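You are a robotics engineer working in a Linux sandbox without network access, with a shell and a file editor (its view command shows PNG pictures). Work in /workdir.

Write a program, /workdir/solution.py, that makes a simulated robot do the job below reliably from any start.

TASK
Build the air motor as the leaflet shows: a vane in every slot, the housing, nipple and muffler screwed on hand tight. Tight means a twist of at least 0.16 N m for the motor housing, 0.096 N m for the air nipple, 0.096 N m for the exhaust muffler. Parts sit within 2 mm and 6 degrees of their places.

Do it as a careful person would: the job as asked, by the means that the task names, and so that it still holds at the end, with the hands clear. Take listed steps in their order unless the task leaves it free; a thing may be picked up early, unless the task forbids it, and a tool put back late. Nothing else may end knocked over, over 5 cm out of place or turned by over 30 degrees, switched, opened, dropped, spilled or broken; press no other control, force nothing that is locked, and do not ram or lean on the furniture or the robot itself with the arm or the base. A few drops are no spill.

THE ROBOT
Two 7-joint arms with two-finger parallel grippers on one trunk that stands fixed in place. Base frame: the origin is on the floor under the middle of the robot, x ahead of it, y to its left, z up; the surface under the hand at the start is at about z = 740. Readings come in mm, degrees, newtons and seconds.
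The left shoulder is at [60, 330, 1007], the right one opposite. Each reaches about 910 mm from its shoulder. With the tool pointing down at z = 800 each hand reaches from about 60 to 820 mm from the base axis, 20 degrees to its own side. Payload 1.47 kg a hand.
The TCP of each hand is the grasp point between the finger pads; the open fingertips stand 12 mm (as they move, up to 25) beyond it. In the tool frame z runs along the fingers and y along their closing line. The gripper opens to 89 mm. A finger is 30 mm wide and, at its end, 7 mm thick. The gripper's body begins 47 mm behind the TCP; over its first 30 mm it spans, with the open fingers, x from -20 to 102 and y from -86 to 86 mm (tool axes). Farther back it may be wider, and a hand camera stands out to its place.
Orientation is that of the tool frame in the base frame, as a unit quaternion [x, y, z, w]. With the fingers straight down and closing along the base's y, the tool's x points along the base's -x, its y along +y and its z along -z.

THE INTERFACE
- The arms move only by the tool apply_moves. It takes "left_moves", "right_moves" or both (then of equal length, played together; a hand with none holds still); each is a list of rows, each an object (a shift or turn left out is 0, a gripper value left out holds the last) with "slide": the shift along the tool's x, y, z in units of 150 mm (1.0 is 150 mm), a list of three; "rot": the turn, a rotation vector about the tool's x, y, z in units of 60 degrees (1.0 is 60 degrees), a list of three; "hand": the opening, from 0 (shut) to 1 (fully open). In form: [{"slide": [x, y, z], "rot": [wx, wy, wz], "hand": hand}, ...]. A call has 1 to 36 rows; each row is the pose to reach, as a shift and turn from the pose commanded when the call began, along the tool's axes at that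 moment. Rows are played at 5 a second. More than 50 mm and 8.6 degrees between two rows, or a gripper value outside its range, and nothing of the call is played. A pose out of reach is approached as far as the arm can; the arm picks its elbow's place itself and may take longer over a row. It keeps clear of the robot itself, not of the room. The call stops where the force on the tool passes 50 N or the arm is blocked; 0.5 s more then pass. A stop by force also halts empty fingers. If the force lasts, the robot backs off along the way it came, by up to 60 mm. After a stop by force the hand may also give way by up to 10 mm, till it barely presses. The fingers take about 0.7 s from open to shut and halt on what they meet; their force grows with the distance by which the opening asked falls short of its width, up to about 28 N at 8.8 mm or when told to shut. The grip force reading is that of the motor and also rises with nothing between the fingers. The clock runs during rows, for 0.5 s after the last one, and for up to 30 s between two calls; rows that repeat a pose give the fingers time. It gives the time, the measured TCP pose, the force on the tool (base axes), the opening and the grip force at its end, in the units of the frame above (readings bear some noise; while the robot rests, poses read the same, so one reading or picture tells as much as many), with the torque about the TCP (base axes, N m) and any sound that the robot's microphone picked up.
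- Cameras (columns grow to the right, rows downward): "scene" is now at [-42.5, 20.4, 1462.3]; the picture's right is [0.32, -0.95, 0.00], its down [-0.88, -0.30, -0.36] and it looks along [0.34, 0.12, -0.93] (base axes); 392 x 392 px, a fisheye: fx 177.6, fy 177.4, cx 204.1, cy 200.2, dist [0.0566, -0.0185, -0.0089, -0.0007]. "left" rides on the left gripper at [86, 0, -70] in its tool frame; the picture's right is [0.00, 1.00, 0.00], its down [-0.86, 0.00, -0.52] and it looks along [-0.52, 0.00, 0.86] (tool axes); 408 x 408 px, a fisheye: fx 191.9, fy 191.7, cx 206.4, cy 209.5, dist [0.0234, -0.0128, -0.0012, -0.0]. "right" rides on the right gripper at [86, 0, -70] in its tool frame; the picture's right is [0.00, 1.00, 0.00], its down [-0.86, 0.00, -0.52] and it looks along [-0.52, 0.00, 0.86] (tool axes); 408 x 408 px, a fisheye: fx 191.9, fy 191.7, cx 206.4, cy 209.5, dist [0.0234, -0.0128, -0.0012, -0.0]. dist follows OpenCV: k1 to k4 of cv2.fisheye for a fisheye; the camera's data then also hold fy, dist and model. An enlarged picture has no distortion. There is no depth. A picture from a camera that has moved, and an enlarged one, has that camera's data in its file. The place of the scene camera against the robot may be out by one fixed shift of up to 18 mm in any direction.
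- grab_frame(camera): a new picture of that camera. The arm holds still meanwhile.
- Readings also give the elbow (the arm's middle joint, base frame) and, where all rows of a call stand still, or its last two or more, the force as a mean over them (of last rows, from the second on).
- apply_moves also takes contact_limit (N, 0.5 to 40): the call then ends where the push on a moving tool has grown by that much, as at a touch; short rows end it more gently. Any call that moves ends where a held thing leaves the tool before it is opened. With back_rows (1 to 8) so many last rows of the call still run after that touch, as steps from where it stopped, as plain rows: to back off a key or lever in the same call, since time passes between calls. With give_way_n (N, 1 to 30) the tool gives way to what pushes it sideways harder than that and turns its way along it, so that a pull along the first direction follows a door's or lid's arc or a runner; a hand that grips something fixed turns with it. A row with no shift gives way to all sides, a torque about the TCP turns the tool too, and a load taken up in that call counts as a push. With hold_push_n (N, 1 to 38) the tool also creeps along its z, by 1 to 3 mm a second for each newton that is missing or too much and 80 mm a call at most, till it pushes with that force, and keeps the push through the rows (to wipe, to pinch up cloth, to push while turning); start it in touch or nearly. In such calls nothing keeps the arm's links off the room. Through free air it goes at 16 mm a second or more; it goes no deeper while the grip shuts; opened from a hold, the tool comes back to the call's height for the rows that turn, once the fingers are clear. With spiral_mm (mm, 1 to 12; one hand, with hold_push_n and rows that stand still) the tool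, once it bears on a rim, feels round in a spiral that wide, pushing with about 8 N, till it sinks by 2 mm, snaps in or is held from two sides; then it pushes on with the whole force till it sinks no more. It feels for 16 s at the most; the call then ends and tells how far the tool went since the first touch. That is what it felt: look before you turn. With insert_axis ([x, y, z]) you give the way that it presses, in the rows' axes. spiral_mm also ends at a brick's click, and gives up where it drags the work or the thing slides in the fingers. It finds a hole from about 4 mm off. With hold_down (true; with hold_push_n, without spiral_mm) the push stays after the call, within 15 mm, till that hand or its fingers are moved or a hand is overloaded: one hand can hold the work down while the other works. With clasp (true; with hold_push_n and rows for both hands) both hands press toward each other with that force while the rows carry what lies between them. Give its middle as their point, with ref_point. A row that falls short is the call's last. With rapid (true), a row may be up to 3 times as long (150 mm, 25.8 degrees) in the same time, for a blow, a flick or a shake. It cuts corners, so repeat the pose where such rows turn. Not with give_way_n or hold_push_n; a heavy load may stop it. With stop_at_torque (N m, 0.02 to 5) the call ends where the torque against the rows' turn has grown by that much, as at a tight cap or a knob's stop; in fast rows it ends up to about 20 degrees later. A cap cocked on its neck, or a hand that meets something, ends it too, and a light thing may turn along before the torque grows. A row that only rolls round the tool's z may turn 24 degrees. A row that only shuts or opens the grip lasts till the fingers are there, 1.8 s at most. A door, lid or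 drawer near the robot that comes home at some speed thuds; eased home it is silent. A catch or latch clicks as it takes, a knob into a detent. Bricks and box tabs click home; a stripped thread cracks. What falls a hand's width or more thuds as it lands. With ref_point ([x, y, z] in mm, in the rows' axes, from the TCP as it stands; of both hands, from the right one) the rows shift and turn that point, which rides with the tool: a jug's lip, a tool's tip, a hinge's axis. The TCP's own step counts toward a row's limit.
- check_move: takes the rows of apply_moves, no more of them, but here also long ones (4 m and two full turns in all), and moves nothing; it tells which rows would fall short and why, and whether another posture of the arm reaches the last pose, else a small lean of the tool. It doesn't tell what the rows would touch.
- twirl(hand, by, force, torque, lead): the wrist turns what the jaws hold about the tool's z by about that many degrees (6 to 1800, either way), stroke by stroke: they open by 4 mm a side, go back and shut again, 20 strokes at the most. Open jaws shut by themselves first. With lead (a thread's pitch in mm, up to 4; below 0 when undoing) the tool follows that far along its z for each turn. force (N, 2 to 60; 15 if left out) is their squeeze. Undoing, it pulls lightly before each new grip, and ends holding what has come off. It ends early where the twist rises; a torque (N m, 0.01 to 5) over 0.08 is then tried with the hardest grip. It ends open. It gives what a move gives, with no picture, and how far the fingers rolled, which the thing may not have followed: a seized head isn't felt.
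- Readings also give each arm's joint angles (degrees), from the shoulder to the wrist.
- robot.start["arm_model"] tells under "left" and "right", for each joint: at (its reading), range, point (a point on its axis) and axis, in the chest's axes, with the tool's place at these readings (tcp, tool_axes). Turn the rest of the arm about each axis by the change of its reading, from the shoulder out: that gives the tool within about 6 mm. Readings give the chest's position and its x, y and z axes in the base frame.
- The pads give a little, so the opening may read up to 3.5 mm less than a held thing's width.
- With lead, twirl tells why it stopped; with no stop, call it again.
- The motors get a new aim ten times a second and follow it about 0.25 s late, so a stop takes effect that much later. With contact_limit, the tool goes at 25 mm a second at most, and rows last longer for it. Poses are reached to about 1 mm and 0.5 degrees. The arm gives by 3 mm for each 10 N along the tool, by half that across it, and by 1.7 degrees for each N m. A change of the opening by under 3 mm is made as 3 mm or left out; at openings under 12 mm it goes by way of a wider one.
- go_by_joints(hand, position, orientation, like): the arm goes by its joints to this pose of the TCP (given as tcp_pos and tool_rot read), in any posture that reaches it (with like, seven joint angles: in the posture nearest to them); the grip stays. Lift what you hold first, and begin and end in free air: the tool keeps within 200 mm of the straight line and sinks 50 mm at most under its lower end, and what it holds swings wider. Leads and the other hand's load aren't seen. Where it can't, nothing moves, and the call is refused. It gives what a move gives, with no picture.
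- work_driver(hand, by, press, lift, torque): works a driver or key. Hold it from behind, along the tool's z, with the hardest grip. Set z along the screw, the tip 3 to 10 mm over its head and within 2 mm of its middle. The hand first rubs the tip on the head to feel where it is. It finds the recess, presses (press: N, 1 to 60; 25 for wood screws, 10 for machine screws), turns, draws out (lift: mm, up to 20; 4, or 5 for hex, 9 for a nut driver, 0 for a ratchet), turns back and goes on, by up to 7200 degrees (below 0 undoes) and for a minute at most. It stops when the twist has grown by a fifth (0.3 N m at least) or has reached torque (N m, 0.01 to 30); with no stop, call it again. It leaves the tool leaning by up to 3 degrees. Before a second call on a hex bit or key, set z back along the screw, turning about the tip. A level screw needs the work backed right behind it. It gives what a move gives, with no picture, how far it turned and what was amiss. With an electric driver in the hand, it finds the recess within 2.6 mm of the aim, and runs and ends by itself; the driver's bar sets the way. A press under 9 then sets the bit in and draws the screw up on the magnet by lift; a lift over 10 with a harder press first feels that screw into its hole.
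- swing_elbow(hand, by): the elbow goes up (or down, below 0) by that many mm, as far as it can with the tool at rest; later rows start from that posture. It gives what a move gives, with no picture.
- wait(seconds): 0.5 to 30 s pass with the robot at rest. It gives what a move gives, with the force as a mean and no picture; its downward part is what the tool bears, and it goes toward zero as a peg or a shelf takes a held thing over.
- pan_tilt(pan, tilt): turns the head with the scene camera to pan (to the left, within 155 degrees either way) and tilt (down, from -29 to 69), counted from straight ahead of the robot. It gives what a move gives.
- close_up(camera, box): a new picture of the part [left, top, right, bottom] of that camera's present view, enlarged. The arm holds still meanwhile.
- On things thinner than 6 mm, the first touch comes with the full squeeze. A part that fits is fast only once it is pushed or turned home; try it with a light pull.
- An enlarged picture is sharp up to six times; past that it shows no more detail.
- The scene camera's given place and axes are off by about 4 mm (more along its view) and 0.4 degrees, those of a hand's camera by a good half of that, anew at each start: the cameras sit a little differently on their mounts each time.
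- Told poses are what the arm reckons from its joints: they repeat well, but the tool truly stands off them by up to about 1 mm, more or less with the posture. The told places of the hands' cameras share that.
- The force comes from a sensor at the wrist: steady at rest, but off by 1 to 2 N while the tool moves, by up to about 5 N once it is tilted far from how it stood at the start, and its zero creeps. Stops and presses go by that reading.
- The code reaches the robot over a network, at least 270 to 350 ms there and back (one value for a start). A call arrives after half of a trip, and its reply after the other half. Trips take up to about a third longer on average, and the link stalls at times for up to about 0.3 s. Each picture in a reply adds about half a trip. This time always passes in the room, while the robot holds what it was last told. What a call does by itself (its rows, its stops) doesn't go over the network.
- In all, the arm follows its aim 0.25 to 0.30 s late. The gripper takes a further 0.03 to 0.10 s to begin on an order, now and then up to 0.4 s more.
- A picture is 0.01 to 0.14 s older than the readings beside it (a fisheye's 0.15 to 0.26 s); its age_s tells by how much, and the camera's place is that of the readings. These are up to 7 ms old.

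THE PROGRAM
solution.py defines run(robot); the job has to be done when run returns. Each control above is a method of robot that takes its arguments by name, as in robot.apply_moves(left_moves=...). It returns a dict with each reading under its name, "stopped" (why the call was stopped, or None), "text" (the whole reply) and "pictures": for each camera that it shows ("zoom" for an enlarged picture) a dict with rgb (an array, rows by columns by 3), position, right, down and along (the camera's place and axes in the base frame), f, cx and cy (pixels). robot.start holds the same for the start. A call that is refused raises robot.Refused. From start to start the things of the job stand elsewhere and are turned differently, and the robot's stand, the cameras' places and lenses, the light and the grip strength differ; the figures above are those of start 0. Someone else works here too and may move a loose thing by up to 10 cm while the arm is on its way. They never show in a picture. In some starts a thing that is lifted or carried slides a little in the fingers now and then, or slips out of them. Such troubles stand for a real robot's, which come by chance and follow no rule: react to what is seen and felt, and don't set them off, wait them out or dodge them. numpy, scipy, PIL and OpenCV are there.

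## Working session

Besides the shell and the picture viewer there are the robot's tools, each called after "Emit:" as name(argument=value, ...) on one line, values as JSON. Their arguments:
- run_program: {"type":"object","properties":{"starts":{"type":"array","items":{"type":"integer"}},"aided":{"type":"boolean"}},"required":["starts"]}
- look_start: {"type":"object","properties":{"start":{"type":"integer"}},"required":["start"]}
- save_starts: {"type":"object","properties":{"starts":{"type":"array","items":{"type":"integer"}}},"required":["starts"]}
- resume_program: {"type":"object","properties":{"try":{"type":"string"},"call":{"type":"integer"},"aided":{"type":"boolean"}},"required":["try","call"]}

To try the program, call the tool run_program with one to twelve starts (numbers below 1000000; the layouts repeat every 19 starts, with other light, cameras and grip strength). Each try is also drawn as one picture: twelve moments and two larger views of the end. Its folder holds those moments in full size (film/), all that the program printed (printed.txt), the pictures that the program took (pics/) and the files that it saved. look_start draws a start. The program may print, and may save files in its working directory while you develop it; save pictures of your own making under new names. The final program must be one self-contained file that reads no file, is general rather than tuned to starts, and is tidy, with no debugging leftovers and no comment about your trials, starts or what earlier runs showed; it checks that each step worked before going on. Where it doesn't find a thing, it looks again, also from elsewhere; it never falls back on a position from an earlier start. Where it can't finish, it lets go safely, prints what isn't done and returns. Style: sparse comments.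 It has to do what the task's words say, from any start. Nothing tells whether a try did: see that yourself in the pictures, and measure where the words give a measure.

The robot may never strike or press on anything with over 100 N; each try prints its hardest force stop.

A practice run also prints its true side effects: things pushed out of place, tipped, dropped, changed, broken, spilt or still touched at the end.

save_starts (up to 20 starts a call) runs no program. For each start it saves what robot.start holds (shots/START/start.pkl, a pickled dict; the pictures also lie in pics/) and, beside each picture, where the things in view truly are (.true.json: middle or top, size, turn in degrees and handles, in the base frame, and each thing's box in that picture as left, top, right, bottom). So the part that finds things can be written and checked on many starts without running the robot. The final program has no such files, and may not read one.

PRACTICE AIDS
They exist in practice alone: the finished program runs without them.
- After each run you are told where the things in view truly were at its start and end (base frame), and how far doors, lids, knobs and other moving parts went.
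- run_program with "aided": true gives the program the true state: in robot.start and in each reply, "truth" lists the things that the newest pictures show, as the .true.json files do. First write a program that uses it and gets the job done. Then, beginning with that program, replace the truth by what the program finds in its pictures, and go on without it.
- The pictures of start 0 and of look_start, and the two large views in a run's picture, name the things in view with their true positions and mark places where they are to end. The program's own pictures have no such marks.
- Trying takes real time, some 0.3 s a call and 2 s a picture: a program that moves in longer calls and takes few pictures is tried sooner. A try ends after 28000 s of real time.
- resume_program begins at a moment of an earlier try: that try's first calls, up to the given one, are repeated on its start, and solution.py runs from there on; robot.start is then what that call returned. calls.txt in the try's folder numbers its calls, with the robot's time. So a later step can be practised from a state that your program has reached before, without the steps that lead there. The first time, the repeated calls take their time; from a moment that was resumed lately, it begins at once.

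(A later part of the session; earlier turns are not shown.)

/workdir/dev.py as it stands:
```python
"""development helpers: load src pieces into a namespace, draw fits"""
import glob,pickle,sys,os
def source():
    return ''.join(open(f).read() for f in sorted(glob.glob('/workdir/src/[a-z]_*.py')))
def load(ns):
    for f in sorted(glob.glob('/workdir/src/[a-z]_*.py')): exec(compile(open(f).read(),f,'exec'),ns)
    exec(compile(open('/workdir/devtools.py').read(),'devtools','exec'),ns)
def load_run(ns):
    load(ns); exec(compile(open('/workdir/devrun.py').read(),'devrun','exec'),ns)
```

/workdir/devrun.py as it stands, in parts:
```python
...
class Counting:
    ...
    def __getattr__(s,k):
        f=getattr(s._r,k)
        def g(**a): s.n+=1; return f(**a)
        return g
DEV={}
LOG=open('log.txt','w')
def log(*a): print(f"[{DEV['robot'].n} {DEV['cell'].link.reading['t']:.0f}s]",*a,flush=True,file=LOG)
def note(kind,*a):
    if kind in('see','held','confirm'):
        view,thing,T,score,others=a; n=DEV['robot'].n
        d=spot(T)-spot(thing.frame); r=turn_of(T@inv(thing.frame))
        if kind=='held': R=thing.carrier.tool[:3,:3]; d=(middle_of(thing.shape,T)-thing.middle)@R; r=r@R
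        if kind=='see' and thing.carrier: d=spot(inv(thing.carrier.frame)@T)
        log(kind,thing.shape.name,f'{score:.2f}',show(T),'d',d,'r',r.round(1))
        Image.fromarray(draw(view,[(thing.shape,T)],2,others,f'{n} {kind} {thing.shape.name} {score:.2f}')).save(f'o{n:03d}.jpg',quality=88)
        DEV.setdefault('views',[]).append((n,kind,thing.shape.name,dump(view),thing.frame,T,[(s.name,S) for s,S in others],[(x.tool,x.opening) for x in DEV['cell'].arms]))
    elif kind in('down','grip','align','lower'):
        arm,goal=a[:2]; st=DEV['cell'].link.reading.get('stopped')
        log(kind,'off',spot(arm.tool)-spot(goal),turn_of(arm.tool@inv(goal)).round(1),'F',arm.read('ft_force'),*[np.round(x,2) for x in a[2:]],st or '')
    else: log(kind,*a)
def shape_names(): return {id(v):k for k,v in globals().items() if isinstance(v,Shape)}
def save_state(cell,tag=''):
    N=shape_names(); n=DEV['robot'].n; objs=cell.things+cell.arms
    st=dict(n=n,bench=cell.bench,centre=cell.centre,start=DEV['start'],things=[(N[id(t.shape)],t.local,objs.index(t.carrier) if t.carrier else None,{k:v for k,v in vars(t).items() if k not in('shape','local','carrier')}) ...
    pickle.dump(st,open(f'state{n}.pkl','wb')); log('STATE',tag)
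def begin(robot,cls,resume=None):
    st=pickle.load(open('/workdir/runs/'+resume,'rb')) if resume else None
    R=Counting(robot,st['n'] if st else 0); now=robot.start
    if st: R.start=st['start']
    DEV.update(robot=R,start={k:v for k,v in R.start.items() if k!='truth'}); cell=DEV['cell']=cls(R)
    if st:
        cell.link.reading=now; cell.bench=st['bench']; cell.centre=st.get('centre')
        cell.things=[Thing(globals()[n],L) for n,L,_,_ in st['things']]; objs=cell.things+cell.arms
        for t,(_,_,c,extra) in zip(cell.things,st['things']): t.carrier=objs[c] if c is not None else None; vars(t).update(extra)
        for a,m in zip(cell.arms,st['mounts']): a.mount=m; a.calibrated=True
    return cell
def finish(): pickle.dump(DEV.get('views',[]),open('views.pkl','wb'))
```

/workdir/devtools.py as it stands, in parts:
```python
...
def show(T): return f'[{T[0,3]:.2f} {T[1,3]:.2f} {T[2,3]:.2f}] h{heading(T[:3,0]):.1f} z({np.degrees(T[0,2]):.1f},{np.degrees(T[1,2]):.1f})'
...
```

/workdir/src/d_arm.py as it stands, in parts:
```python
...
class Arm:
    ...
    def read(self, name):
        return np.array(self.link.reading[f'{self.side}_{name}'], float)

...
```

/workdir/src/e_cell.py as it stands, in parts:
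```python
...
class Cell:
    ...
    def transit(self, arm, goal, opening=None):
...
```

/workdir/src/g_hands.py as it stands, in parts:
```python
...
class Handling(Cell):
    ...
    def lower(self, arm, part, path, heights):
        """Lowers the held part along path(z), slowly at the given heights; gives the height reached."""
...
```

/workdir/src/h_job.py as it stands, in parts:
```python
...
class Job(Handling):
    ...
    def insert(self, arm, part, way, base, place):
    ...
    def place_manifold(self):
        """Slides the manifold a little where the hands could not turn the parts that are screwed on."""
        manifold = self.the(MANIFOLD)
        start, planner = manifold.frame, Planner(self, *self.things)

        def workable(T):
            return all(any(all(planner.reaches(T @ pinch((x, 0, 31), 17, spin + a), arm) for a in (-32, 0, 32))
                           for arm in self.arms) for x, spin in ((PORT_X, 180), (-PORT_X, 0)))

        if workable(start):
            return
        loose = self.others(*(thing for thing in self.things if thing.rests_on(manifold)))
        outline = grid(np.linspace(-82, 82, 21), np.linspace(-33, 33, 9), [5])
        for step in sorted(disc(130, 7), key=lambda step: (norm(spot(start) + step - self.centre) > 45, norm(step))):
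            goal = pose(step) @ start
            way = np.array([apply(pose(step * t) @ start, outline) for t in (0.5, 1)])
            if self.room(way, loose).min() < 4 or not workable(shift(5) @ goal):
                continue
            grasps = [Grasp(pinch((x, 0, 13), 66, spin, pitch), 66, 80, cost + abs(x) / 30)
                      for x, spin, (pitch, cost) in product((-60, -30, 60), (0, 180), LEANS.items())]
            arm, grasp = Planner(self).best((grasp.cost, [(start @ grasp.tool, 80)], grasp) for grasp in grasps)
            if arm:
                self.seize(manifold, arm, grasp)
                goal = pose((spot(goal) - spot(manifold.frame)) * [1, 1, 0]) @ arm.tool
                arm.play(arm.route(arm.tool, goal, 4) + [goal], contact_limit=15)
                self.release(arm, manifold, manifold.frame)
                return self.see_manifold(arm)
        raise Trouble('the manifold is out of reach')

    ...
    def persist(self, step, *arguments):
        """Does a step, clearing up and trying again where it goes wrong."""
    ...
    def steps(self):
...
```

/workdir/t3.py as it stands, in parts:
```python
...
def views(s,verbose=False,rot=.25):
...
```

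```bash
cd /workdir && python3 - <<'EOF'
s=open('src/h_job.py').read()
s=s.replace("> 45, norm(step)))","> 45, norm(step * [1, 4, 0])))")
s+='''
    def build(self):
        name = 'finding the parts'
        try:
            if not self.things: self.persist(self.survey)  # dev
            for k, (name, *step) in enumerate(self.steps()):
                if k < DEV.get('done', 0): continue  # dev
                note('STEP', k, name)
                self.persist(*step)
        except Trouble as trouble:
            print(f'Not done: {name} and all after it ({trouble}).')
        for arm in self.arms:
            self.transit(arm, arm.home)
'''
open('src/h_job.py','w').write(s)
s=open('devrun.py').read()
s=s.replace("    else: log(kind,*a)","""    elif kind=='STEP': DEV['done']=a[0]; log('=====',*a); save_state(DEV['cell'])
    elif kind=='TROUBLE': log('TROUBLE',*a); DEV['troubles']=DEV.get('troubles',0)+1
    else: log(kind,*[np.round(x,2) if isinstance(x,(float,np.ndarray)) else x for x in a])""")
s=s.replace("st=dict(n=n,","st=dict(n=n,done=DEV.get('done',0),").replace("cell.centre=st.get('centre')","cell.centre=st.get('centre'); DEV['done']=st.get('done',0)")
s=s.replace("def g(**a): s.n+=1; return f(**a)","""def g(**a):
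            s.n+=1; r=f(**a)
            extra=[l for l in r.get('text','').split('\\n') if any(w in l.lower() for w in('sound','heard','thud','crack','click'))]
            if extra: log('SOUND',extra)
            if r.get('stopped') and 'changed by as much' not in r['stopped'] and 'the torque' not in r['stopped']: log('STOP',r['stopped'][:200])
            return r""")
open('devrun.py','w').write(s)
EOF
cat > full.py <<'EOF'
import sys; sys.path.insert(0,'/workdir')
import dev; dev.load_run(globals())
def run(robot):
    c=begin(robot,Job,None)
    try: c.build()
    except Exception: traceback.print_exc(file=LOG); print('CRASH')
    print('steps',DEV.get('done'),'troubles',DEV.get('troubles',0))
    finish()
EOF
cp full.py solution.py; python3 t8.py 3
```

```text
3:  SLIDE r[-28   0   0] bea r90>90/0 lin r-176>-90/0 rot r-269>90/0 van l-180>-0/15 van l0>-60/15 van r0>60/15 van r0>-240/15 van r0>-180/0 van r-180>-120/0 end l61>-75/15 bea r-255>-255/0 hou r59>60/0 [r92] nip r-97>-37/-15* => nip r-127>-30/37 [r54] muf r-199>-79/6 => muf r-259>30/37 [r54] 35s
```

Emit:
run_program(starts=[19,20,21,22,23,24,25,26])

```text
start 19: the program ran to its end; ended at 680 s after 434 calls; force stops 0; side effects: motor rotor is still touched; picture: runs/020_start19/film.png
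truly, at the start (base frame, mm): motor bearing middle [680.0, -233.0, 768.0], turned -90.0 degrees; motor bearing middle [680.0, -289.0, 768.0], turned -90.0 degrees; cylinder liner middle [516.0, 429.0, 758.0], turned -164.0 degrees; slotted rotor middle [559.0, -49.0, 780.0], turned -48.0 degrees; rotor vane middle [560.0, 315.0, 762.0], turned 0.0 degrees; rotor vane middle [560.0, 279.0, 762.0], turned 0.0 degrees; rotor vane middle [560.0, 243.0, 762.0], turned 0.0 degrees; rotor vane middle [560.0, 207.0, 762.0], turned 0.0 degrees; end plate middle [765.0, 365.0, 747.0], turned 85.0 degrees; motor housing middle [468.0, -106.0, 774.0], turned 153.0 degrees; air nipple middle [545.0, -195.0, 748.0], turned 137.0 degrees; exhaust muffler middle [571.0, -130.0, 748.0], turned -61.0 degrees; motor manifold middle [670.0, -20.0, 777.0], turned -90.0 degrees
truly, at the end (base frame, mm): motor bearing middle [670.0, -20.0, 774.0], turned -90.0 degrees; motor bearing middle [680.0, -289.0, 768.0], turned -90.0 degrees; cylinder liner middle [670.0, -20.0, 792.0], turned -89.0 degrees; slotted rotor middle [297.0, 447.0, 959.0], turned 127.0 degrees; end plate middle [765.0, 365.0, 747.0], turned 85.0 degrees; motor housing middle [468.0, -106.0, 774.0], turned 153.0 degrees; air nipple middle [545.0, -195.0, 748.0], turned 137.0 degrees; exhaust muffler middle [571.0, -130.0, 748.0], turned -61.0 degrees; filter lid middle [545.0, 650.0, 754.0], turned -90.0 degrees; filter element middle [545.0, 730.0, 751.0], turned -90.0 degrees
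Not done: rotor and all after it (the rotor does not go in).
steps 2 troubles 6

start 20: the program ran to its end; ended at 93 s after 51 calls; force stops 0; side effects: motor bearing1 is still touched; picture: runs/020_start20/film.png
truly, at the start (base frame, mm): motor bearing middle [530.0, -283.0, 768.0], turned -90.0 degrees; motor bearing middle [530.0, -339.0, 768.0], turned -90.0 degrees; cylinder liner middle [427.0, -8.0, 758.0], turned 149.0 degrees; slotted rotor middle [333.0, -131.0, 780.0], turned 38.0 degrees; rotor vane middle [410.0, 265.0, 762.0], turned 0.0 degrees; rotor vane middle [410.0, 229.0, 762.0], turned 0.0 degrees; rotor vane middle [410.0, 193.0, 762.0], turned 0.0 degrees; rotor vane middle [410.0, 157.0, 762.0], turned 0.0 degrees; rotor vane middle [410.0, 121.0, 762.0], turned 0.0 degrees; rotor vane middle [410.0, 85.0, 762.0], turned 0.0 degrees; end plate middle [531.0, 238.0, 747.0], turned 132.0 degrees; motor housing middle [389.0, -261.0, 774.0], turned -3.0 degrees; air nipple middle [436.0, -85.0, 748.0], turned 57.0 degrees; exhaust muffler middle [484.0, -347.0, 748.0], turned 143.0 degrees; motor manifold middle [520.0, -70.0, 777.0], turned -90.0 degrees; motor leaflet middle [699.0, 182.0, 873.0], turned -87.0 degrees
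truly, at the end (base frame, mm): motor bearing middle [300.0, -451.0, 977.0], turned 89.0 degrees; motor bearing middle [530.0, -339.0, 768.0], turned -90.0 degrees; cylinder liner middle [427.0, -8.0, 758.0], turned 149.0 degrees; slotted rotor middle [333.0, -131.0, 780.0], turned 38.0 degrees; end plate middle [531.0, 238.0, 747.0], turned 132.0 degrees; motor housing middle [389.0, -261.0, 774.0], turned -3.0 degrees; air nipple middle [436.0, -85.0, 748.0], turned 57.0 degrees; exhaust muffler middle [484.0, -347.0, 748.0], turned 143.0 degrees; filter lid middle [395.0, 600.0, 754.0], turned -90.0 degrees; oil dipstick middle [535.0, 582.0, 785.0], turned -90.0 degrees; filter element middle [395.0, 680.0, 751.0], turned -90.0 degrees; acorn nut middle [465.0, 635.0, 750.0], turned -90.0 degrees; acorn nut middle [465.0, 685.0, 750.0], turned -90.0 degrees
Not done: first bearing and all after it (the hand cannot bring the bearing to its place).
steps 0 troubles 6

start 21: the program ran to its end; ended at 458 s after 290 calls; force stops 0; side effects: none; picture: runs/020_start21/film.png
truly, at the start (base frame, mm): motor bearing middle [630.0, -233.0, 768.0], turned -90.0 degrees; motor bearing middle [630.0, -289.0, 768.0], turned -90.0 degrees; cylinder liner middle [431.0, 308.0, 758.0], turned 63.0 degrees; slotted rotor middle [442.0, 25.0, 780.0], turned 180.0 degrees; rotor vane middle [510.0, 315.0, 762.0], turned 0.0 degrees; rotor vane middle [510.0, 279.0, 762.0], turned 0.0 degrees; rotor vane middle [510.0, 243.0, 762.0], turned 0.0 degrees; rotor vane middle [510.0, 207.0, 762.0], turned 0.0 degrees; rotor vane middle [510.0, 171.0, 762.0], turned 0.0 degrees; rotor vane middle [510.0, 135.0, 762.0], turned 0.0 degrees; end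 plate middle [619.0, 297.0, 747.0], turned 34.0 degrees; motor housing middle [473.0, -138.0, 774.0], turned 133.0 degrees; air nipple middle [582.0, -253.0, 748.0], turned -35.0 degrees; exhaust muffler middle [486.0, -225.0, 748.0], turned -12.0 degrees; motor manifold middle [620.0, -20.0, 777.0], turned -90.0 degrees
truly, at the end (base frame, mm): motor bearing middle [620.0, -20.0, 770.0], turned 75.0 degrees; motor bearing middle [630.0, -289.0, 768.0], turned -90.0 degrees; cylinder liner middle [620.0, -20.0, 792.0], turned -91.0 degrees; slotted rotor middle [620.0, -20.0, 806.0], turned -179.0 degrees; rotor vane middle [607.0, -28.0, 792.0], turned -150.0 degrees; rotor vane middle [620.0, -6.0, 792.0], turned 91.0 degrees; rotor vane middle [620.0, -35.0, 792.0], turned -90.0 degrees; rotor vane middle [633.0, -28.0, 792.0], turned -29.0 degrees; rotor vane middle [607.0, -14.0, 792.0], turned -30.0 degrees; rotor vane middle [568.0, -5.0, 741.0], turned -18.0 degrees; end plate middle [619.0, 297.0, 747.0], turned 34.0 degrees; motor housing middle [473.0, -138.0, 774.0], turned 133.0 degrees; air nipple middle [582.0, -253.0, 748.0], turned -35.0 degrees; exhaust muffler middle [486.0, -225.0, 748.0], turned -12.0 degrees; motor manifold middle [620.0, -20.0, 777.0], turned -90.0 degrees; motor leaflet middle [850.0, 247.0, 873.0], turned -100.0 degrees
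CRASH
steps 8 troubles 1

start 22: the program ran to its end; ended at 140 s after 74 calls; force stops 0; side effects: motor bearing1 is still touched; picture: runs/020_start22/film.png
truly, at the start (base frame, mm): motor bearing middle [730.0, -283.0, 768.0], turned -90.0 degrees; motor bearing middle [730.0, -339.0, 768.0], turned -90.0 degrees; cylinder liner middle [626.0, -14.0, 758.0], turned -176.0 degrees; slotted rotor middle [536.0, -60.0, 780.0], turned -59.0 degrees; rotor vane middle [610.0, 265.0, 762.0], turned 0.0 degrees; rotor vane middle [610.0, 85.0, 762.0], turned 0.0 degrees; end plate middle [758.0, 258.0, 747.0], turned 46.0 degrees; motor housing middle [528.0, -198.0, 774.0], turned -121.0 degrees; air nipple middle [755.0, -181.0, 750.0], turned -97.0 degrees; exhaust muffler middle [631.0, -191.0, 748.0], turned 71.0 degrees; filter lid middle [595.0, 600.0, 754.0], turned -90.0 degrees; filter element middle [595.0, 680.0, 751.0], turned -90.0 degrees; acorn nut middle [665.0, 635.0, 750.0], turned -90.0 degrees; acorn nut middle [665.0, 685.0, 750.0], turned -90.0 degrees; oil dipstick middle [735.0, 582.0, 785.0], turned -90.0 degrees
truly, at the end (base frame, mm): motor bearing middle [301.0, -450.0, 977.0], turned 90.0 degrees; motor bearing middle [730.0, -339.0, 768.0], turned -90.0 degrees; cylinder liner middle [626.0, -14.0, 758.0], turned -176.0 degrees; slotted rotor middle [536.0, -60.0, 780.0], turned -59.0 degrees; rotor vane middle [610.0, 85.0, 762.0], turned 0.0 degrees; end plate middle [758.0, 258.0, 747.0], turned 46.0 degrees; motor housing middle [528.0, -198.0, 774.0], turned -121.0 degrees; air nipple middle [755.0, -181.0, 750.0], turned -97.0 degrees; exhaust muffler middle [631.0, -191.0, 748.0],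 turned 71.0 degrees; filter lid middle [595.0, 600.0, 754.0], turned -90.0 degrees; filter element middle [595.0, 680.0, 751.0], turned -90.0 degrees
Not done: first bearing and all after it (the hand cannot bring the bearing to its place).
steps 0 troubles 6

start 23: the program ran to its end; ended at 310 s after 182 calls; force stops 0; side effects: none; picture: runs/020_start23/film.png
truly, at the start (base frame, mm): motor bearing middle [580.0, -83.0, 768.0], turned -90.0 degrees; motor bearing middle [580.0, -139.0, 768.0], turned -90.0 degrees; cylinder liner middle [557.0, 321.0, 758.0], turned -62.0 degrees; slotted rotor middle [474.0, 108.0, 780.0], turned 149.0 degrees; rotor vane middle [460.0, 465.0, 762.0], turned 0.0 degrees; rotor vane middle [460.0, 429.0, 762.0], turned 0.0 degrees; rotor vane middle [460.0, 393.0, 762.0], turned 0.0 degrees; rotor vane middle [460.0, 357.0, 762.0], turned 0.0 degrees; rotor vane middle [460.0, 321.0, 762.0], turned 0.0 degrees; rotor vane middle [460.0, 285.0, 762.0], turned 0.0 degrees; end plate middle [382.0, 450.0, 747.0], turned -101.0 degrees; motor housing middle [469.0, -142.0, 774.0], turned 86.0 degrees; air nipple middle [397.0, -305.0, 748.0], turned 28.0 degrees; exhaust muffler middle [427.0, 1.0, 748.0], turned -96.0 degrees; motor manifold middle [570.0, 130.0, 777.0], turned -90.0 degrees; fuse leaflet middle [776.0, -90.0, 873.0], turned 90.0 degrees
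truly, at the end (base frame, mm): motor bearing middle [570.0, 130.0, 770.0], turned -88.0 degrees; motor bearing middle [580.0, -139.0, 768.0], turned -90.0 degrees; cylinder liner middle [570.0, 130.0, 792.0], turned -89.0 degrees; slotted rotor middle [570.0, 130.0, 806.0], turned -30.0 degrees; rotor vane middle [505.0, 460.0, 741.0], turned -82.0 degrees; rotor vane middle [460.0, 393.0, 762.0], turned 0.0 degrees; rotor vane middle [460.0, 357.0, 762.0], turned 0.0 degrees; rotor vane middle [460.0, 321.0, 762.0], turned 0.0 degrees; rotor vane middle [460.0, 285.0, 762.0], turned 0.0 degrees; end plate middle [382.0, 450.0, 747.0], turned -101.0 degrees; motor housing middle [469.0, -142.0, 774.0], turned 86.0 degrees; air nipple middle [397.0, -305.0, 748.0], turned 28.0 degrees; exhaust muffler middle [427.0, 1.0, 748.0], turned -96.0 degrees; motor leaflet middle [758.0, 386.0, 873.0], turned -98.0 degrees; motor manifold middle [570.0, 130.0, 777.0], turned -90.0 degrees; oil dipstick middle [585.0, 782.0, 785.0], turned -90.0 degrees
CRASH
steps 4 troubles 2

start 24: the program ran to its end; ended at 324 s after 193 calls; force stops 0; side effects: none; picture: runs/020_start24/film.png
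truly, at the start (base frame, mm): motor bearing middle [580.0, -83.0, 768.0], turned -90.0 degrees; motor bearing middle [580.0, -139.0, 768.0], turned -90.0 degrees; cylinder liner middle [575.0, 322.0, 758.0], turned 114.0 degrees; slotted rotor middle [456.0, 78.0, 780.0], turned -16.0 degrees; rotor vane middle [460.0, 465.0, 762.0], turned 0.0 degrees; rotor vane middle [460.0, 429.0, 762.0], turned 0.0 degrees; rotor vane middle [460.0, 393.0, 762.0], turned 0.0 degrees; rotor vane middle [460.0, 357.0, 762.0], turned 0.0 degrees; rotor vane middle [460.0, 321.0, 762.0], turned 0.0 degrees; rotor vane middle [460.0, 285.0, 762.0], turned 0.0 degrees; end plate middle [461.0, 195.0, 747.0], turned -152.0 degrees; motor housing middle [424.0, -8.0, 774.0], turned -172.0 degrees; air nipple middle [410.0, -141.0, 748.0], turned 177.0 degrees; exhaust muffler middle [488.0, -83.0, 748.0], turned 1.0 degrees; motor leaflet middle [745.0, 356.0, 873.0], turned -84.0 degrees; motor manifold middle [570.0, 130.0, 777.0], turned -90.0 degrees
truly, at the end (base frame, mm): motor bearing middle [570.0, 130.0, 770.0], turned 91.0 degrees; motor bearing middle [580.0, -139.0, 768.0], turned -90.0 degrees; cylinder liner middle [570.0, 130.0, 792.0], turned -91.0 degrees; slotted rotor middle [570.0, 130.0, 806.0], turned 165.0 degrees; rotor vane middle [460.0, 393.0, 762.0], turned 0.0 degrees; rotor vane middle [460.0, 357.0, 762.0], turned 0.0 degrees; rotor vane middle [460.0, 321.0, 762.0], turned 0.0 degrees; rotor vane middle [460.0, 285.0, 762.0], turned 0.0 degrees; end plate middle [461.0, 195.0, 747.0], turned -152.0 degrees; motor housing middle [424.0, -8.0, 774.0], turned -172.0 degrees; air nipple middle [410.0, -141.0, 748.0], turned 177.0 degrees; exhaust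 muffler middle [488.0, -83.0, 748.0], turned 1.0 degrees; motor manifold middle [570.0, 130.0, 777.0], turned -90.0 degrees; motor leaflet middle [745.0, 356.0, 873.0], turned -84.0 degrees; fuse leaflet middle [776.0, -90.0, 873.0], turned 90.0 degrees
CRASH
steps 5 troubles 0

start 25: the program ran to its end; ended at 208 s after 101 calls; force stops 0; side effects: none; picture: runs/020_start25/film.png
truly, at the start (base frame, mm): motor bearing middle [580.0, -183.0, 768.0], turned -90.0 degrees; motor bearing middle [580.0, -239.0, 768.0], turned -90.0 degrees; cylinder liner middle [376.0, 255.0, 758.0], turned 8.0 degrees; slotted rotor middle [493.0, -354.0, 780.0], turned 168.0 degrees; rotor vane middle [460.0, 365.0, 762.0], turned 0.0 degrees; rotor vane middle [460.0, 329.0, 762.0], turned 0.0 degrees; rotor vane middle [460.0, 293.0, 762.0], turned 0.0 degrees; rotor vane middle [460.0, 257.0, 762.0], turned 0.0 degrees; rotor vane middle [460.0, 221.0, 762.0], turned 0.0 degrees; rotor vane middle [460.0, 185.0, 762.0], turned 0.0 degrees; end plate middle [608.0, 179.0, 747.0], turned 160.0 degrees; motor housing middle [443.0, 43.0, 774.0], turned 91.0 degrees; air nipple middle [485.0, -38.0, 748.0], turned -92.0 degrees; exhaust muffler middle [490.0, -262.0, 748.0], turned -165.0 degrees; motor manifold middle [570.0, 30.0, 777.0], turned -90.0 degrees; motor leaflet middle [815.0, 274.0, 873.0], turned -106.0 degrees
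truly, at the end (base frame, mm): motor bearing middle [570.0, 30.0, 770.0], turned 89.0 degrees; motor bearing middle [580.0, -239.0, 768.0], turned -90.0 degrees; cylinder liner middle [570.0, 30.0, 792.0], turned -90.0 degrees; slotted rotor middle [493.0, -354.0, 780.0], turned 168.0 degrees; rotor vane middle [460.0, 365.0, 762.0], turned 0.0 degrees; rotor vane middle [460.0, 329.0, 762.0], turned 0.0 degrees; rotor vane middle [460.0, 293.0, 762.0], turned 0.0 degrees; end plate middle [608.0, 179.0, 747.0], turned 160.0 degrees; motor housing middle [443.0, 43.0, 774.0], turned 91.0 degrees; air nipple middle [485.0, -38.0, 748.0], turned -92.0 degrees; exhaust muffler middle [490.0, -262.0, 748.0], turned -165.0 degrees; filter lid middle [445.0, 700.0, 754.0], turned -90.0 degrees; oil dipstick middle [585.0, 682.0, 785.0], turned -90.0 degrees; acorn nut middle [515.0, 735.0, 750.0], turned -90.0 degrees; filter element middle [445.0, 780.0, 751.0], turned -90.0 degrees
Not done: rotor and all after it (no hand can bring the rotor to its place).
steps 2 troubles 6

start 26: the program ran to its end; ended at 106 s after 55 calls; force stops 0; side effects: motor bearing1 is still touched; picture: runs/020_start26/film.png
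truly, at the start (base frame, mm): motor bearing middle [630.0, -83.0, 768.0], turned -90.0 degrees; motor bearing middle [630.0, -139.0, 768.0], turned -90.0 degrees; cylinder liner middle [484.0, 209.0, 758.0], turned 22.0 degrees; slotted rotor middle [520.0, -127.0, 780.0], turned -143.0 degrees; rotor vane middle [510.0, 465.0, 762.0], turned 0.0 degrees; rotor vane middle [510.0, 429.0, 762.0], turned 0.0 degrees; rotor vane middle [510.0, 393.0, 762.0], turned 0.0 degrees; rotor vane middle [510.0, 357.0, 762.0], turned 0.0 degrees; rotor vane middle [510.0, 321.0, 762.0], turned 0.0 degrees; rotor vane middle [510.0, 285.0, 762.0], turned 0.0 degrees; end plate middle [608.0, 387.0, 747.0], turned 147.0 degrees; motor housing middle [520.0, -19.0, 774.0], turned -11.0 degrees; air nipple middle [520.0, 54.0, 748.0], turned -61.0 degrees; exhaust muffler middle [424.0, 110.0, 748.0], turned -148.0 degrees; motor manifold middle [620.0, 130.0, 777.0], turned -90.0 degrees
truly, at the end (base frame, mm): motor bearing middle [300.0, 450.0, 979.0], turned 90.0 degrees; motor bearing middle [630.0, -139.0, 768.0], turned -90.0 degrees; cylinder liner middle [484.0, 209.0, 758.0], turned 22.0 degrees; slotted rotor middle [520.0, -127.0, 780.0], turned -143.0 degrees; end plate middle [608.0, 387.0, 747.0], turned 147.0 degrees; motor housing middle [520.0, -19.0, 774.0], turned -11.0 degrees; air nipple middle [520.0, 54.0, 748.0], turned -61.0 degrees; exhaust muffler middle [424.0, 110.0, 748.0], turned -148.0 degrees
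Not done: first bearing and all after it (the hand cannot bring the bearing to its place).
steps 0 troubles 6
```

```bash
cd /workdir; for s in 20 22 26; do echo "--- $s"; grep -v STATE runs/020_start$s/log.txt | cut -c1-150 | awk '!/confirm/ || $5>0.36 || $6>0.36' | head -24; done
```

```text
--- 20
[11 20s] confirm end plate 0.99 [530.27 238.88 740.01] h-48.1 z(-0.0,-0.0) d [0. 0. 0.] r [0. 0. 0.]
[12 20s] confirm nipple 0.10 [255.78 302.54 748.50] h-0.0 z(-0.0,-57.3) d [0. 0. 0.] r [ 0.  0. -0.]
[13 20s] confirm nipple 0.10 [255.63 320.13 748.46] h0.3 z(0.3,-57.3) d [0. 0. 0.] r [-0.  0.  0.]
[17 33s] confirm liner 0.89 [427.24 -8.40 740.04] h-30.4 z(0.0,-0.1) d [0. 0. 0.] r [ 0.  0. -0.]
[18 33s] confirm rotor 0.62 [333.05 -131.36 740.00] h7.5 z(-0.0,0.0) d [0. 0. 0.] r [ 0. -0. -0.]
[19 33s] confirm muffler 0.35 [517.62 -232.51 750.59] h125.0 z(46.6,32.7) d [0. 0. 0.] r [ 0.  0. -0.]
[20 33s] confirm nipple 0.39 [417.31 -72.94 748.54] h57.3 z(48.2,-31.0) d [0. 0. 0.] r [-0. -0.  0.]
[27 48s] confirm housing 0.83 [388.90 -261.32 740.00] h-2.8 z(-0.0,0.0) d [0. 0. 0.] r [-0. -0.  0.]
[28 48s] confirm muffler 0.56 [471.04 -364.43 750.42] h142.7 z(34.5,45.3) d [0. 0. 0.] r [-0.  0. -0.]
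[28 48s] ===== 0 first bearing
[28 48s] plan bearing right [529.53 -283.18 792.51] h-90.0 z(-0.0,0.0) [522.11 -69.67 799.92] h-90.5 z(-0.0,-0.0)
[31 62s] see bearing 0.98 [529.74 -283.53 763.98] h0.1 z(0.0,-0.0) d [ 0.21 42.14 23.99] r [-0.   0.   0.1]
[33 66s] down off [ 0.46 -0.06  0.4 ] [ 0.2 -0.  -0.1] F [-0.2 -0.1  0.1] 
[36 70s] grip off [ 0.46 -0.56 -0.7 ] [-0.  -0.2  0.2] F [-0.1  0.2 -0.1] 26.0 
[37 71s] TROUBLE the hand cannot bring the bearing to its place
[39 73s] TROUBLE the hand cannot bring the bearing to its place
[41 76s] TROUBLE the hand cannot bring the bearing to its place
[43 78s] TROUBLE the hand cannot bring the bearing to its place
[45 80s] TROUBLE the hand cannot bring the bearing to its place
[47 82s] TROUBLE the hand cannot bring the bearing to its place
--- 22
[11 21s] confirm end plate 0.96 [757.26 257.46 740.01] h-133.9 z(-0.0,-0.0) d [0. 0. 0.] r [-0.  0.  0.]
[12 21s] confirm rotor 0.32 [604.35 274.55 741.78] h29.4 z(11.4,-22.0) d [0. 0. 0.] r [0. 0. 0.]
[13 21s] confirm nipple 0.26 [457.37 154.11 748.73] h-177.0 z(-3.0,57.2) d [0. 0. 0.] r [ 0. -0. -0.]
[14 21s] confirm nipple 0.33 [455.83 190.96 748.15] h1.8 z(1.9,-57.3) d [0. 0. 0.] r [ 0. -0. -0.]
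[15 21s] confirm nipple 0.30 [751.63 271.33 749.20] h21.5 z(22.0,-52.9) d [0. 0. 0.] r [0. 0. 0.]
[19 37s] confirm housing 0.88 [527.89 -199.34 740.00] h-1.7 z(0.0,-0.0) d [0. 0. 0.] r [-0. -0.  0.]
[20 37s] confirm liner 0.92 [625.46 -14.99 740.04] h3.8 z(0.0,-0.1) d [0. 0. 0.] r [-0. -0. -0.]
[21 37s] confirm rotor 0.80 [535.45 -60.23 740.00] h30.7 z(0.0,-0.0) d [0. 0. 0.] r [-0. -0. -0.]
[22 37s] confirm muffler 0.65 [611.37 -184.40 749.94] h71.4 z(54.1,-18.2) d [0. 0. 0.] r [-0. -0.  0.]
[23 37s] confirm nipple 0.23 [775.46 -186.98 748.31] h-100.3 z(-56.3,10.5) d [0. 0. 0.] r [0. 0. 0.]
[24 37s] confirm nipple 0.21 [451.04 -98.01 748.46] h179.4 z(0.6,57.3) d [0. 0. 0.] r [ 0. -0.  0.]
[25 37s] confirm nipple 0.21 [443.46 -22.23 748.51] h164.0 z(15.7,55.1) d [0. 0. 0.] r [0. 0. 0.]
[32 60s] confirm nipple 0.30 [721.49 -197.22 748.52] h90.3 z(57.3,0.3) d [0. 0. 0.] r [0. 0. 0.]
[33 60s] confirm nipple 0.29 [455.94 -252.37 748.78] h-0.3 z(-0.3,-57.3) d [0. 0. 0.] r [-0.  0. -0.]
[34 60s] confirm nipple 0.08 [789.35 -568.18 749.08] h75.4 z(55.4,-14.5) d [0. 0. 0.] r [-0. -0. -0.]
[38 72s] confirm nipple 0.50 [777.79 -184.37 748.90] h-97.5 z(-56.8,7.1) d [0. 0. 0.] r [0. 0. 0.]
[38 72s] ===== 0 first bearing
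[41 83s] see manifold 0.85 [720.63 -69.99 740.04] h90.0 z(-0.0,-0.0) d [0.37 0.83 0.04] r [ 0.  -0.  -0.1]
[45 91s] down off [-0.   0.2 -0.5] [-0.   0.   0.2] F [ 0.2  0.  -0.3] 
[46 93s] grip off [-0.1  0.1 -0.1] [-0.   0.2  0. ] F [ 0.9 -0.9 -0.2] 65.5 
[50 99s] see manifold 0.86 [692.09 -71.26 740.62] h90.1 z(-0.1,0.1) d [ 0.05 -0.63  0.72] r [-0.1 -0.   0.2]
[50 99s] plan bearing right [730.48 -282.10 792.52] h-90.1 z(0.0,-0.0) [691.99 -71.13 800.53] h-89.9 z(0.1,-0.1)
[53 106s] see bearing 0.98 [730.50 -283.56 764.07] h-0.0 z(-0.0,-0.1) d [ 0.03 41.05 24.06] r [0.1 0.  0. ]
[56 111s] down off [ 0.2  -0.04  0.11] [0.5 0.3 0.1] F [ 0.4 -0.1 -0.4] 
--- 26
[18 35s] confirm end plate 0.99 [608.40 386.11 740.01] h-33.2 z(-0.0,-0.0) d [0. 0. 0.] r [0. 0. 0.]
[19 35s] confirm liner 0.83 [484.17 208.85 739.98] h-157.8 z(-0.0,-0.0) d [0. 0. 0.] r [-0. -0.  0.]
[20 35s] confirm nipple 0.38 [480.36 217.48 748.75] h-126.3 z(-46.1,34.0) d [0. 0. 0.] r [-0. -0.  0.]
[24 45s] confirm rotor 0.27 [734.38 41.39 742.10] h-70.0 z(-25.7,-0.4) d [0. 0. 0.] r [-0. -0.  0.]
[25 45s] confirm muffler 0.70 [434.98 91.96 750.14] h-148.7 z(-29.6,48.8) d [0. 0. 0.] r [-0. -0. -0.]
[30 57s] confirm housing 0.84 [519.77 -19.33 740.00] h-9.8 z(0.0,-0.0) d [0. 0. 0.] r [-0. -0.  0.]
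[31 57s] confirm rotor 0.84 [519.63 -127.49 739.99] h7.1 z(0.0,0.0) d [0. 0. 0.] r [-0. -0. -0.]
[31 57s] ===== 0 first bearing
[31 57s] plan bearing left [629.36 -83.70 792.50] h89.9 z(-0.0,0.0) [618.57 129.20 799.92] h89.7 z(-0.0,-0.0)
[35 73s] see bearing 0.84 [629.62 -84.58 764.03] h-0.2 z(0.0,0.1) d [ 0.26 41.62 24.04] r [-0.1  0.  -0. ]
[37 77s] down off [-0.12 -0.42 -0.84] [0.1 0.1 0.1] F [-0.3  0.4  0. ] 
[40 81s] grip off [-0.02  0.58 -0.64] [-0.4  0.2 -0. ] F [-0.1  0.2 -0.4] 25.9 
[41 83s] TROUBLE the hand cannot bring the bearing to its place
[43 85s] TROUBLE the hand cannot bring the bearing to its place
[45 88s] TROUBLE the hand cannot bring the bearing to its place
[47 90s] TROUBLE the hand cannot bring the bearing to its place
[49 92s] TROUBLE the hand cannot bring the bearing to its place
[51 94s] TROUBLE the hand cannot bring the bearing to its place
```

```bash
cd /workdir && for s in 21 23 24; do echo "--- $s"; grep -v STATE runs/020_start$s/log.txt | cut -c1-170 | grep -v "^  *[~^]" | grep -B16 -A0 -E "Traceback" | head -40; tail -3 runs/020_start$s/log.txt; done
```

```text
--- 21
[264 412s] see manifold 0.96 [620.12 -21.05 740.27] h90.1 z(-0.0,0.2) d [-0.26  0.36  0.13] r [-0.1 -0.   0.1]
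[265 412s] see rotor 0.95 [620.33 -20.52 766.86] h30.3 z(-0.0,0.2) d [ 0.46 -0.23 26.6 ] r [-0.   0.   0.3]
[265 412s] align off [ 0.63  0.21 -0.25] [ 0.1 -0.2 -0.7] F [0.1 0.1 0.3] 0.78 
[270 423s] lower off [-0.19 -0.01  0.45] [ 0.1  0.3 -0.2] F [0.  0.2 0.3] 20.51 
[273 427s] see manifold 0.96 [620.50 -20.97 740.28] h90.0 z(-0.1,0.2) d [0.38 0.09 0.01] r [-0.  -0.  -0.1]
[274 427s] see rotor 0.92 [620.58 -20.84 766.88] h30.8 z(-0.1,0.2) d [ 0.03 -0.12 26.6 ] r [-0.  -0.   0.6]
[275 427s] see vane 0.86 [606.94 -12.88 776.70] h-29.9 z(-0.4,0.3) d [-7.64 13.78  9.88] r [-0.1 -0.3 -0.7]
[275 427s] SEAT vane 9.88 7.6
[275 427s] ===== 8 vane 6
[275 427s] plan vane left [519.99 135.52 796.03] h-179.9 z(0.0,-0.0) [640.48 -8.66 836.11] h-149.2 z(0.1,-0.2)
[279 439s] see vane 0.91 [509.98 134.79 743.89] h-0.0 z(0.3,-0.2) d [ -1.01 -90.71   3.89] r [ 0.2  0.3 -0.2]
[281 443s] down off [ 0.03 -0.02  0.07] [ 0.1 -0.2  0.2] F [ 0.2 -0.2  0.2] 
[282 444s] grip off [ 0.13 -0.02  0.27] [0.1 0.3 0.2] F [ 0.4 -0.4  0.6] 2.6 
[284 446s] SOUND ['heard: thud']
[284 446s] STOP stopped in row 10 (left hand): the held thing left the tool; the commanded pose is now the measured one
[284 449s] TROUBLE the left arm stopped on its way: stopped in row 10 (left hand): the held thing left the tool; the commanded pose is now the measured one
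Traceback (most recent call last):
KeyError: <<run_path>.Shape object at 0x7f5daa3a9a70>
--- 23
[152 258s] held vane 0.63 [555.93 130.97 814.53] h-0.9 z(2.6,0.2) d [-0.46 -0.   -0.45] r [-0.   2.6  0. ]
[153 258s] see manifold 0.96 [570.29 129.65 739.67] h90.0 z(0.1,0.1) d [ 0.09 -0.19  0.23] r [-0.  -0.   0.1]
[154 258s] see rotor 0.90 [570.64 130.20 766.27] h179.7 z(0.1,0.1) d [ 0.5  -0.32 26.6 ] r [-0.   0.   0.2]
[154 258s] align off [1.84 0.77 0.48] [-0.1  2.5 -0.5] F [ 0.3 -0.4 -0.2] 0.77 
[159 270s] lower off [-0.21 -0.17  1.58] [-0.2  0.3 -0.1] F [ 0.4 -0.2  0.4] 16.64 stopped in row 16 (left hand): the force on the tool changed by as much as was asked; t
[162 274s] see manifold 0.96 [569.96 129.63 739.89] h89.9 z(0.1,0.1) d [-0.33 -0.02  0.22] r [ 0.  -0.  -0.1]
[163 274s] see rotor 0.81 [570.79 129.82 766.49] h179.7 z(0.1,0.1) d [ 0.14 -0.79 26.6 ] r [-0.  -0.   0.1]
[164 274s] see vane 0.59 [556.38 129.61 774.22] h-0.1 z(0.1,0.3) d [14.41  0.3   7.72] r [-0.2 -0.   0.2]
[164 274s] SEAT vane 7.72 7.6
[164 274s] ===== 4 vane 2
[164 274s] plan vane left [452.09 428.88 796.03] h180.0 z(0.0,-0.0) [559.11 109.84 835.78] h-120.3 z(-0.1,-0.1)
[167 283s] see vane 0.92 [460.37 428.56 743.90] h0.1 z(0.2,0.1) d [-0.72 53.69  3.91] r [-0.1  0.2  0.1]
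[170 289s] down off [-0.04  0.41  0.26] [-0.1 -0.3  0.1] F [ 0.1 -0.3 -0.2] 
[173 292s] grip off [ 0.26  0.31 -0.84] [ 0.3 -0.2  0.1] F [ 0.  -0.1 -0.2] 2.8 
[175 294s] STOP stopped in row 4 (left hand): the held thing left the tool; the commanded pose is now the measured one
[175 296s] TROUBLE the left arm stopped on its way: stopped in row 4 (left hand): the held thing left the tool; the commanded pose is now the measured one
Traceback (most recent call last):
KeyError: <<run_path>.Shape object at 0x7fc65eef5a70>
--- 24
[167 291s] held vane 0.49 [556.04 124.58 836.44] h14.8 z(-0.3,0.3) d [-0.35 -0.    0.03] r [ 0.  -0.5 -0. ]
[168 291s] see manifold 0.97 [570.09 129.42 739.65] h89.9 z(-0.1,0.0) d [0.37 0.57 0.11] r [ 0.  -0.   0.1]
[169 291s] see rotor 0.85 [570.56 129.80 766.26] h-164.9 z(-0.1,0.0) d [ 0.36 -0.53 26.6 ] r [-0.  -0.  -0.1]
[169 291s] align off [-0.74 -1.27  0.19] [-0.3 -0.2 -0.3] F [-0.2  0.  -0.1] 1.65 
[172 296s] held vane 0.62 [556.63 126.25 814.93] h15.2 z(0.0,-0.1) d [ 0.01  0.   -0.06] r [-0.   0.4  0. ]
[173 296s] see manifold 0.96 [570.36 129.50 739.66] h89.9 z(-0.2,0.1) d [0.26 0.08 0.  ] r [-0. -0.  0.]
[174 296s] see rotor 0.69 [570.35 130.36 766.26] h-165.1 z(-0.2,0.0) d [ 0.84 -0.07 26.6 ] r [ 0.  -0.  -0.2]
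[174 296s] align off [ 0.41 -0.65  0.53] [0.1 0.2 0.3] F [ 0.  -0.1  0.2] 0.53 
[179 307s] lower off [-0.67  0.08  0.03] [ 0.1 -0.3 -0.1] F [-0.1 -0.2 -0.2] 20.18 
[182 311s] see manifold 0.96 [570.03 129.55 739.66] h89.9 z(-0.2,0.1) d [-0.32  0.05  0.  ] r [-0. -0. -0.]
[183 311s] see rotor 0.77 [570.56 129.85 766.26] h-165.7 z(-0.2,0.0) d [ 0.27 -0.61 26.6 ] r [ 0.  -0.  -0.6]
[184 311s] see vane 0.57 [555.51 126.16 775.26] h12.0 z(-0.2,-0.3) d [15.46 -0.14  9.04] r [ 0.4 -0.  -2.4]
[184 311s] SEAT vane 9.04 7.6
[184 311s] ===== 5 vane 3
[184 311s] plan vane left [470.11 392.42 796.03] h-0.2 z(0.0,-0.0) [586.63 113.24 835.57] h-45.7 z(0.2,-0.0)
[187 317s] see vane 0.80 [460.48 393.24 743.91] h-0.2 z(-0.1,0.1) d [-0.63 18.79  3.93] r [-0.1 -0.1  0. ]
Traceback (most recent call last):
Refused: row 1 steps farther than a row can; nothing moved
```

```bash
cd /workdir && echo "--- 19"; grep -v STATE runs/020_start19/log.txt | cut -c1-150 | sed -n '/===== 0/,/===== 1/p'; echo "--- 25"; grep -v STATE runs/020_start25/log.txt | cut -c1-150 | grep -E "confirm|TROUB|====" | head -30;  echo "--- 23"; grep -v STATE runs/020_start23/log.txt | cut -c1-150 | grep -B8 -A8 -m1 TROUBLE; grep -h SEAT runs/020_*/log.txt | awk '{print $4,$5,$6,$7}' | sort | tr '\n' ';'; tail -4 runs/020_start24/calls.txt | cut -c1-600
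```

```text
--- 19
[29 54s] ===== 0 first bearing
[29 54s] plan bearing right [680.47 -233.85 792.51] h-90.0 z(-0.0,0.0) [671.18 -21.78 799.92] h-90.1 z(-0.0,-0.0)
[32 65s] see bearing 0.96 [680.12 -233.37 764.05] h-0.1 z(0.0,-0.1) d [-0.35 42.98 24.06] r [ 0.1  0.  -0.1]
[34 69s] down off [0.38 0.47 0.24] [ 0.3 -0.   0.1] F [ 0.3 -0.2 -0.2] 
[37 73s] grip off [-0.72  0.17 -0.26] [ 0.3 -0.  -0.4] F [ 0.3 -0.1  0.1] 25.9 
[40 78s] held bearing 0.89 [670.32 -21.51 821.90] h0.1 z(0.6,-0.2) d [ 0.05  0.   -0.35] r [-0.5 -0.4 -0. ]
[41 78s] see manifold 0.91 [669.89 -20.08 739.90] h90.1 z(0.0,-0.0) d [-1.29  1.71 -0.1 ] r [0.  0.  0.3]
[41 78s] align off [ 0.69 -1.45  0.  ] [ 0.2  0.6 -0. ] F [ 0.2  0.  -0.3] 1.43 
[44 82s] held bearing 0.89 [669.95 -20.64 778.57] h0.1 z(0.4,-0.2) d [ 0.17  0.02 -0.17] r [-0.3  0.1 -0. ]
[45 82s] see manifold 0.85 [670.37 -20.35 739.86] h90.1 z(0.0,-0.1) d [ 0.48 -0.27 -0.04] r [ 0.  -0.  -0.1]
[45 82s] align off [-0.25 -0.28 -0.28] [0.1 0.4 0. ] F [ 0.1 -0.1 -0.3] 0.49 
[50 92s] lower off [0.35 0.11 3.52] [ 0.2 -0.   0. ] F [-0.1 -0.4  0.1] 32.92 stopped in row 9 (right hand): the force on the tool changed by as much 
[53 95s] see manifold 0.88 [670.15 -20.37 739.97] h90.1 z(0.0,-0.1) d [-0.22 -0.03  0.11] r [-0.  0. -0.]
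[54 95s] see bearing 0.56 [669.45 -21.02 767.99] h0.1 z(-0.0,-0.3) d [-0.61  0.72 28.02] r [ 0.3 -0.  -0. ]
[54 95s] SEAT bearing 28.02 26
[54 95s] ===== 1 liner
--- 25
[11 19s] confirm end plate 0.96 [606.30 180.87 740.00] h-19.3 z(-0.0,0.0) d [0. 0. 0.] r [ 0. -0.  0.]
[12 19s] confirm liner 0.77 [374.48 256.10 739.99] h-173.0 z(-0.0,-0.0) d [0. 0. 0.] r [-0. -0.  0.]
[13 19s] confirm rotor 0.48 [794.45 556.75 742.83] h145.9 z(16.2,22.4) d [0. 0. 0.] r [-0.  0.  0.]
[14 19s] confirm nipple 0.10 [304.84 332.72 748.51] h179.3 z(0.7,57.3) d [0. 0. 0.] r [-0.  0. -0.]
[15 19s] confirm nipple 0.09 [304.96 286.32 748.44] h179.9 z(0.2,57.3) d [0. 0. 0.] r [-0. -0.  0.]
[19 33s] confirm housing 0.78 [442.47 44.35 739.99] h30.9 z(0.0,-0.0) d [0. 0. 0.] r [ 0. -0.  0.]
[20 33s] confirm nipple 0.46 [506.63 -37.06 748.25] h-91.9 z(-57.3,1.9) d [0. 0. 0.] r [-0. -0. -0.]
[27 46s] confirm muffler 0.59 [495.60 -283.66 750.15] h-165.1 z(-14.7,55.1) d [0. 0. 0.] r [0. 0. 0.]
[27 46s] ===== 0 first bearing
[51 92s] ===== 1 liner
[87 154s] ===== 2 rotor
[87 154s] TROUBLE no hand can bring the rotor to its place
[89 163s] TROUBLE no hand can bring the rotor to its place
[91 171s] TROUBLE no hand can bring the rotor to its place
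[93 178s] TROUBLE no hand can bring the rotor to its place
[95 185s] TROUBLE no hand can bring the rotor to its place
[97 192s] TROUBLE no hand can bring the rotor to its place
--- 23
[63 114s] see bearing 0.92 [569.87 129.91 765.34] h-0.1 z(0.1,-0.4) d [-0.08  0.05 25.91] r [0.4 0.2 0. ]
[63 114s] SEAT bearing 25.91 26
[63 114s] ===== 1 liner
[63 114s] plan liner left [557.50 321.25 777.45] h-106.6 z(-0.0,0.0) [569.90 129.99 810.90] h-135.1 z(0.0,0.0)
[66 121s] see liner 0.85 [556.96 321.18 740.01] h118.3 z(0.0,0.0) d [-0.53 -0.09  0.03] r [-0.   0.  -0.1]
[72 130s] down off [-0.67 -0.38 -0.17] [-0.2  0.2 -0.1] F [-0.2 -0.4 -0.3] 
[75 135s] grip off [-0.57  0.12  0.23] [ 0.3 -0.2  0.3] F [ 0.  -0.4  0.1] 58.0 
[77 136s] STOP stopped in row 4 (left hand): the held thing left the tool; the commanded pose is now the measured one
[77 138s] TROUBLE the left arm stopped on its way: stopped in row 4 (left hand): the held thing left the tool; the commanded pose is now the measured 
[84 145s] confirm liner 0.87 [557.41 320.77 740.00] h118.6 z(0.1,0.1) d [0. 0. 0.] r [-0.  0. -0.]
[84 145s] plan liner left [557.47 320.83 777.47] h-106.4 z(-0.1,-0.1) [569.90 129.99 810.90] h-135.1 z(0.0,0.0)
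[87 152s] see liner 0.87 [556.56 320.94 740.04] h117.8 z(0.1,0.1) d [-0.86  0.17  0.04] r [-0.  -0.  -0.8]
[89 156s] down off [0.49 0.19 0.19] [ 0.  0. -0.] F [ 0.3 -0.2 -0.1] 
[92 160s] grip off [-0.81  0.09 -0.61] [ 0.  0. -0.] F [-0.7 -0.2  0.5] 58.0 
[95 166s] held liner 0.62 [567.91 129.08 819.67] h90.2 z(1.9,2.3) d [ 0.55 -0.02  1.29] r [ 0.   3.1 -0.2]
[96 166s] see manifold 0.89 [569.62 129.71 739.19] h90.0 z(0.0,0.0) d [-0.31 -0.29 -0.25] r [-0.   0.   0.1]
[96 166s] align off [-0.43  0.88 -1.53] [-2.3  1.9  0.2] F [ 0.  -0.4 -2.6] 1.83 
bearing 25.91 26 ;bearing 26.12 26 ;bearing 26.65 26 ;bearing 26.98 26 ;bearing 28.02 26 ;liner 34.21 34 ;liner 34.97 34 ;liner 35.12 34 ;liner 35.15 34 ;liner 35.43 34 ;rotor 26.53 26.6 ;rotor 26.72 26.6 ;rotor 27.84 26.6 ;vane 7.12 7.6 ;vane 7.72 7.6 ;vane 8.05 7.6 ;vane 9.04 7.6 ;vane 9.2 7.6 ;vane 9.64 7.6 ;vane 9.79 7.6 ;vane 9.88 7.6 ;189 319.9 s apply_moves
190 321.0 s apply_moves
191 322.1 s apply_moves
192 323.3 s apply_moves
```

```bash
cd /workdir && cat > solution.py <<'EOF'
def run(robot):
    print(robot.start['text'][:900])
EOF
python3 - <<'EOF'
import pickle,numpy as np
import dev; dev.load(globals())
V=pickle.load(open('runs/020_start24/views.pkl','rb'))
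for v in V[-2:]: print(v[0],v[1],v[2],show(v[7][0][0]))
d=pickle.load(open('shots/5/start.pkl','rb')); print(d['arm_model']['left']['range'])
EOF
grep -h -E "plan vane" runs/020_start24/log.txt; ls runs/020_start24/pics | tail -3; cat runs/020_start24/pics/$(ls runs/020_start24/pics | grep json | tail -1) | head -c 900
```

```text
184 see vane [546.40 124.40 883.10] h-165.1 z(0.7,0.1)
187 see vane [544.90 129.40 889.50] h-161.6 z(0.5,0.1)
[[-175.0, 175.0], [-116.0, 118.0], [-175.0, 175.0], [-3.0, 181.0], [-175.0, 175.0], [-95.0, 178.0], [-175.0, 175.0]]
[117 210s] plan vane left [452.38 464.49 796.02] h179.8 z(0.0,-0.0) [547.42 122.62 835.29] h-164.8 z(-0.0,-0.0)
[156 267s] plan vane left [452.24 428.49 796.02] h179.8 z(0.0,-0.0) [547.76 122.69 835.35] h-165.0 z(0.1,-0.0)
[184 311s] plan vane left [470.11 392.42 796.03] h-0.2 z(0.0,-0.0) [586.63 113.24 835.57] h-45.7 z(0.2,-0.0)
217_zoom.png
221_zoom.json
221_zoom.png
{"position": [464.1, 103.6, 961.3], "right": [-0.3155, 0.9489, -0.003], "down": [0.8094, 0.2708, 0.5211], "along": [0.4953, 0.1619, -0.8535], "f": 422.8, "cx": -350.7, "cy": 271.1, "age_s": 0.22}
```

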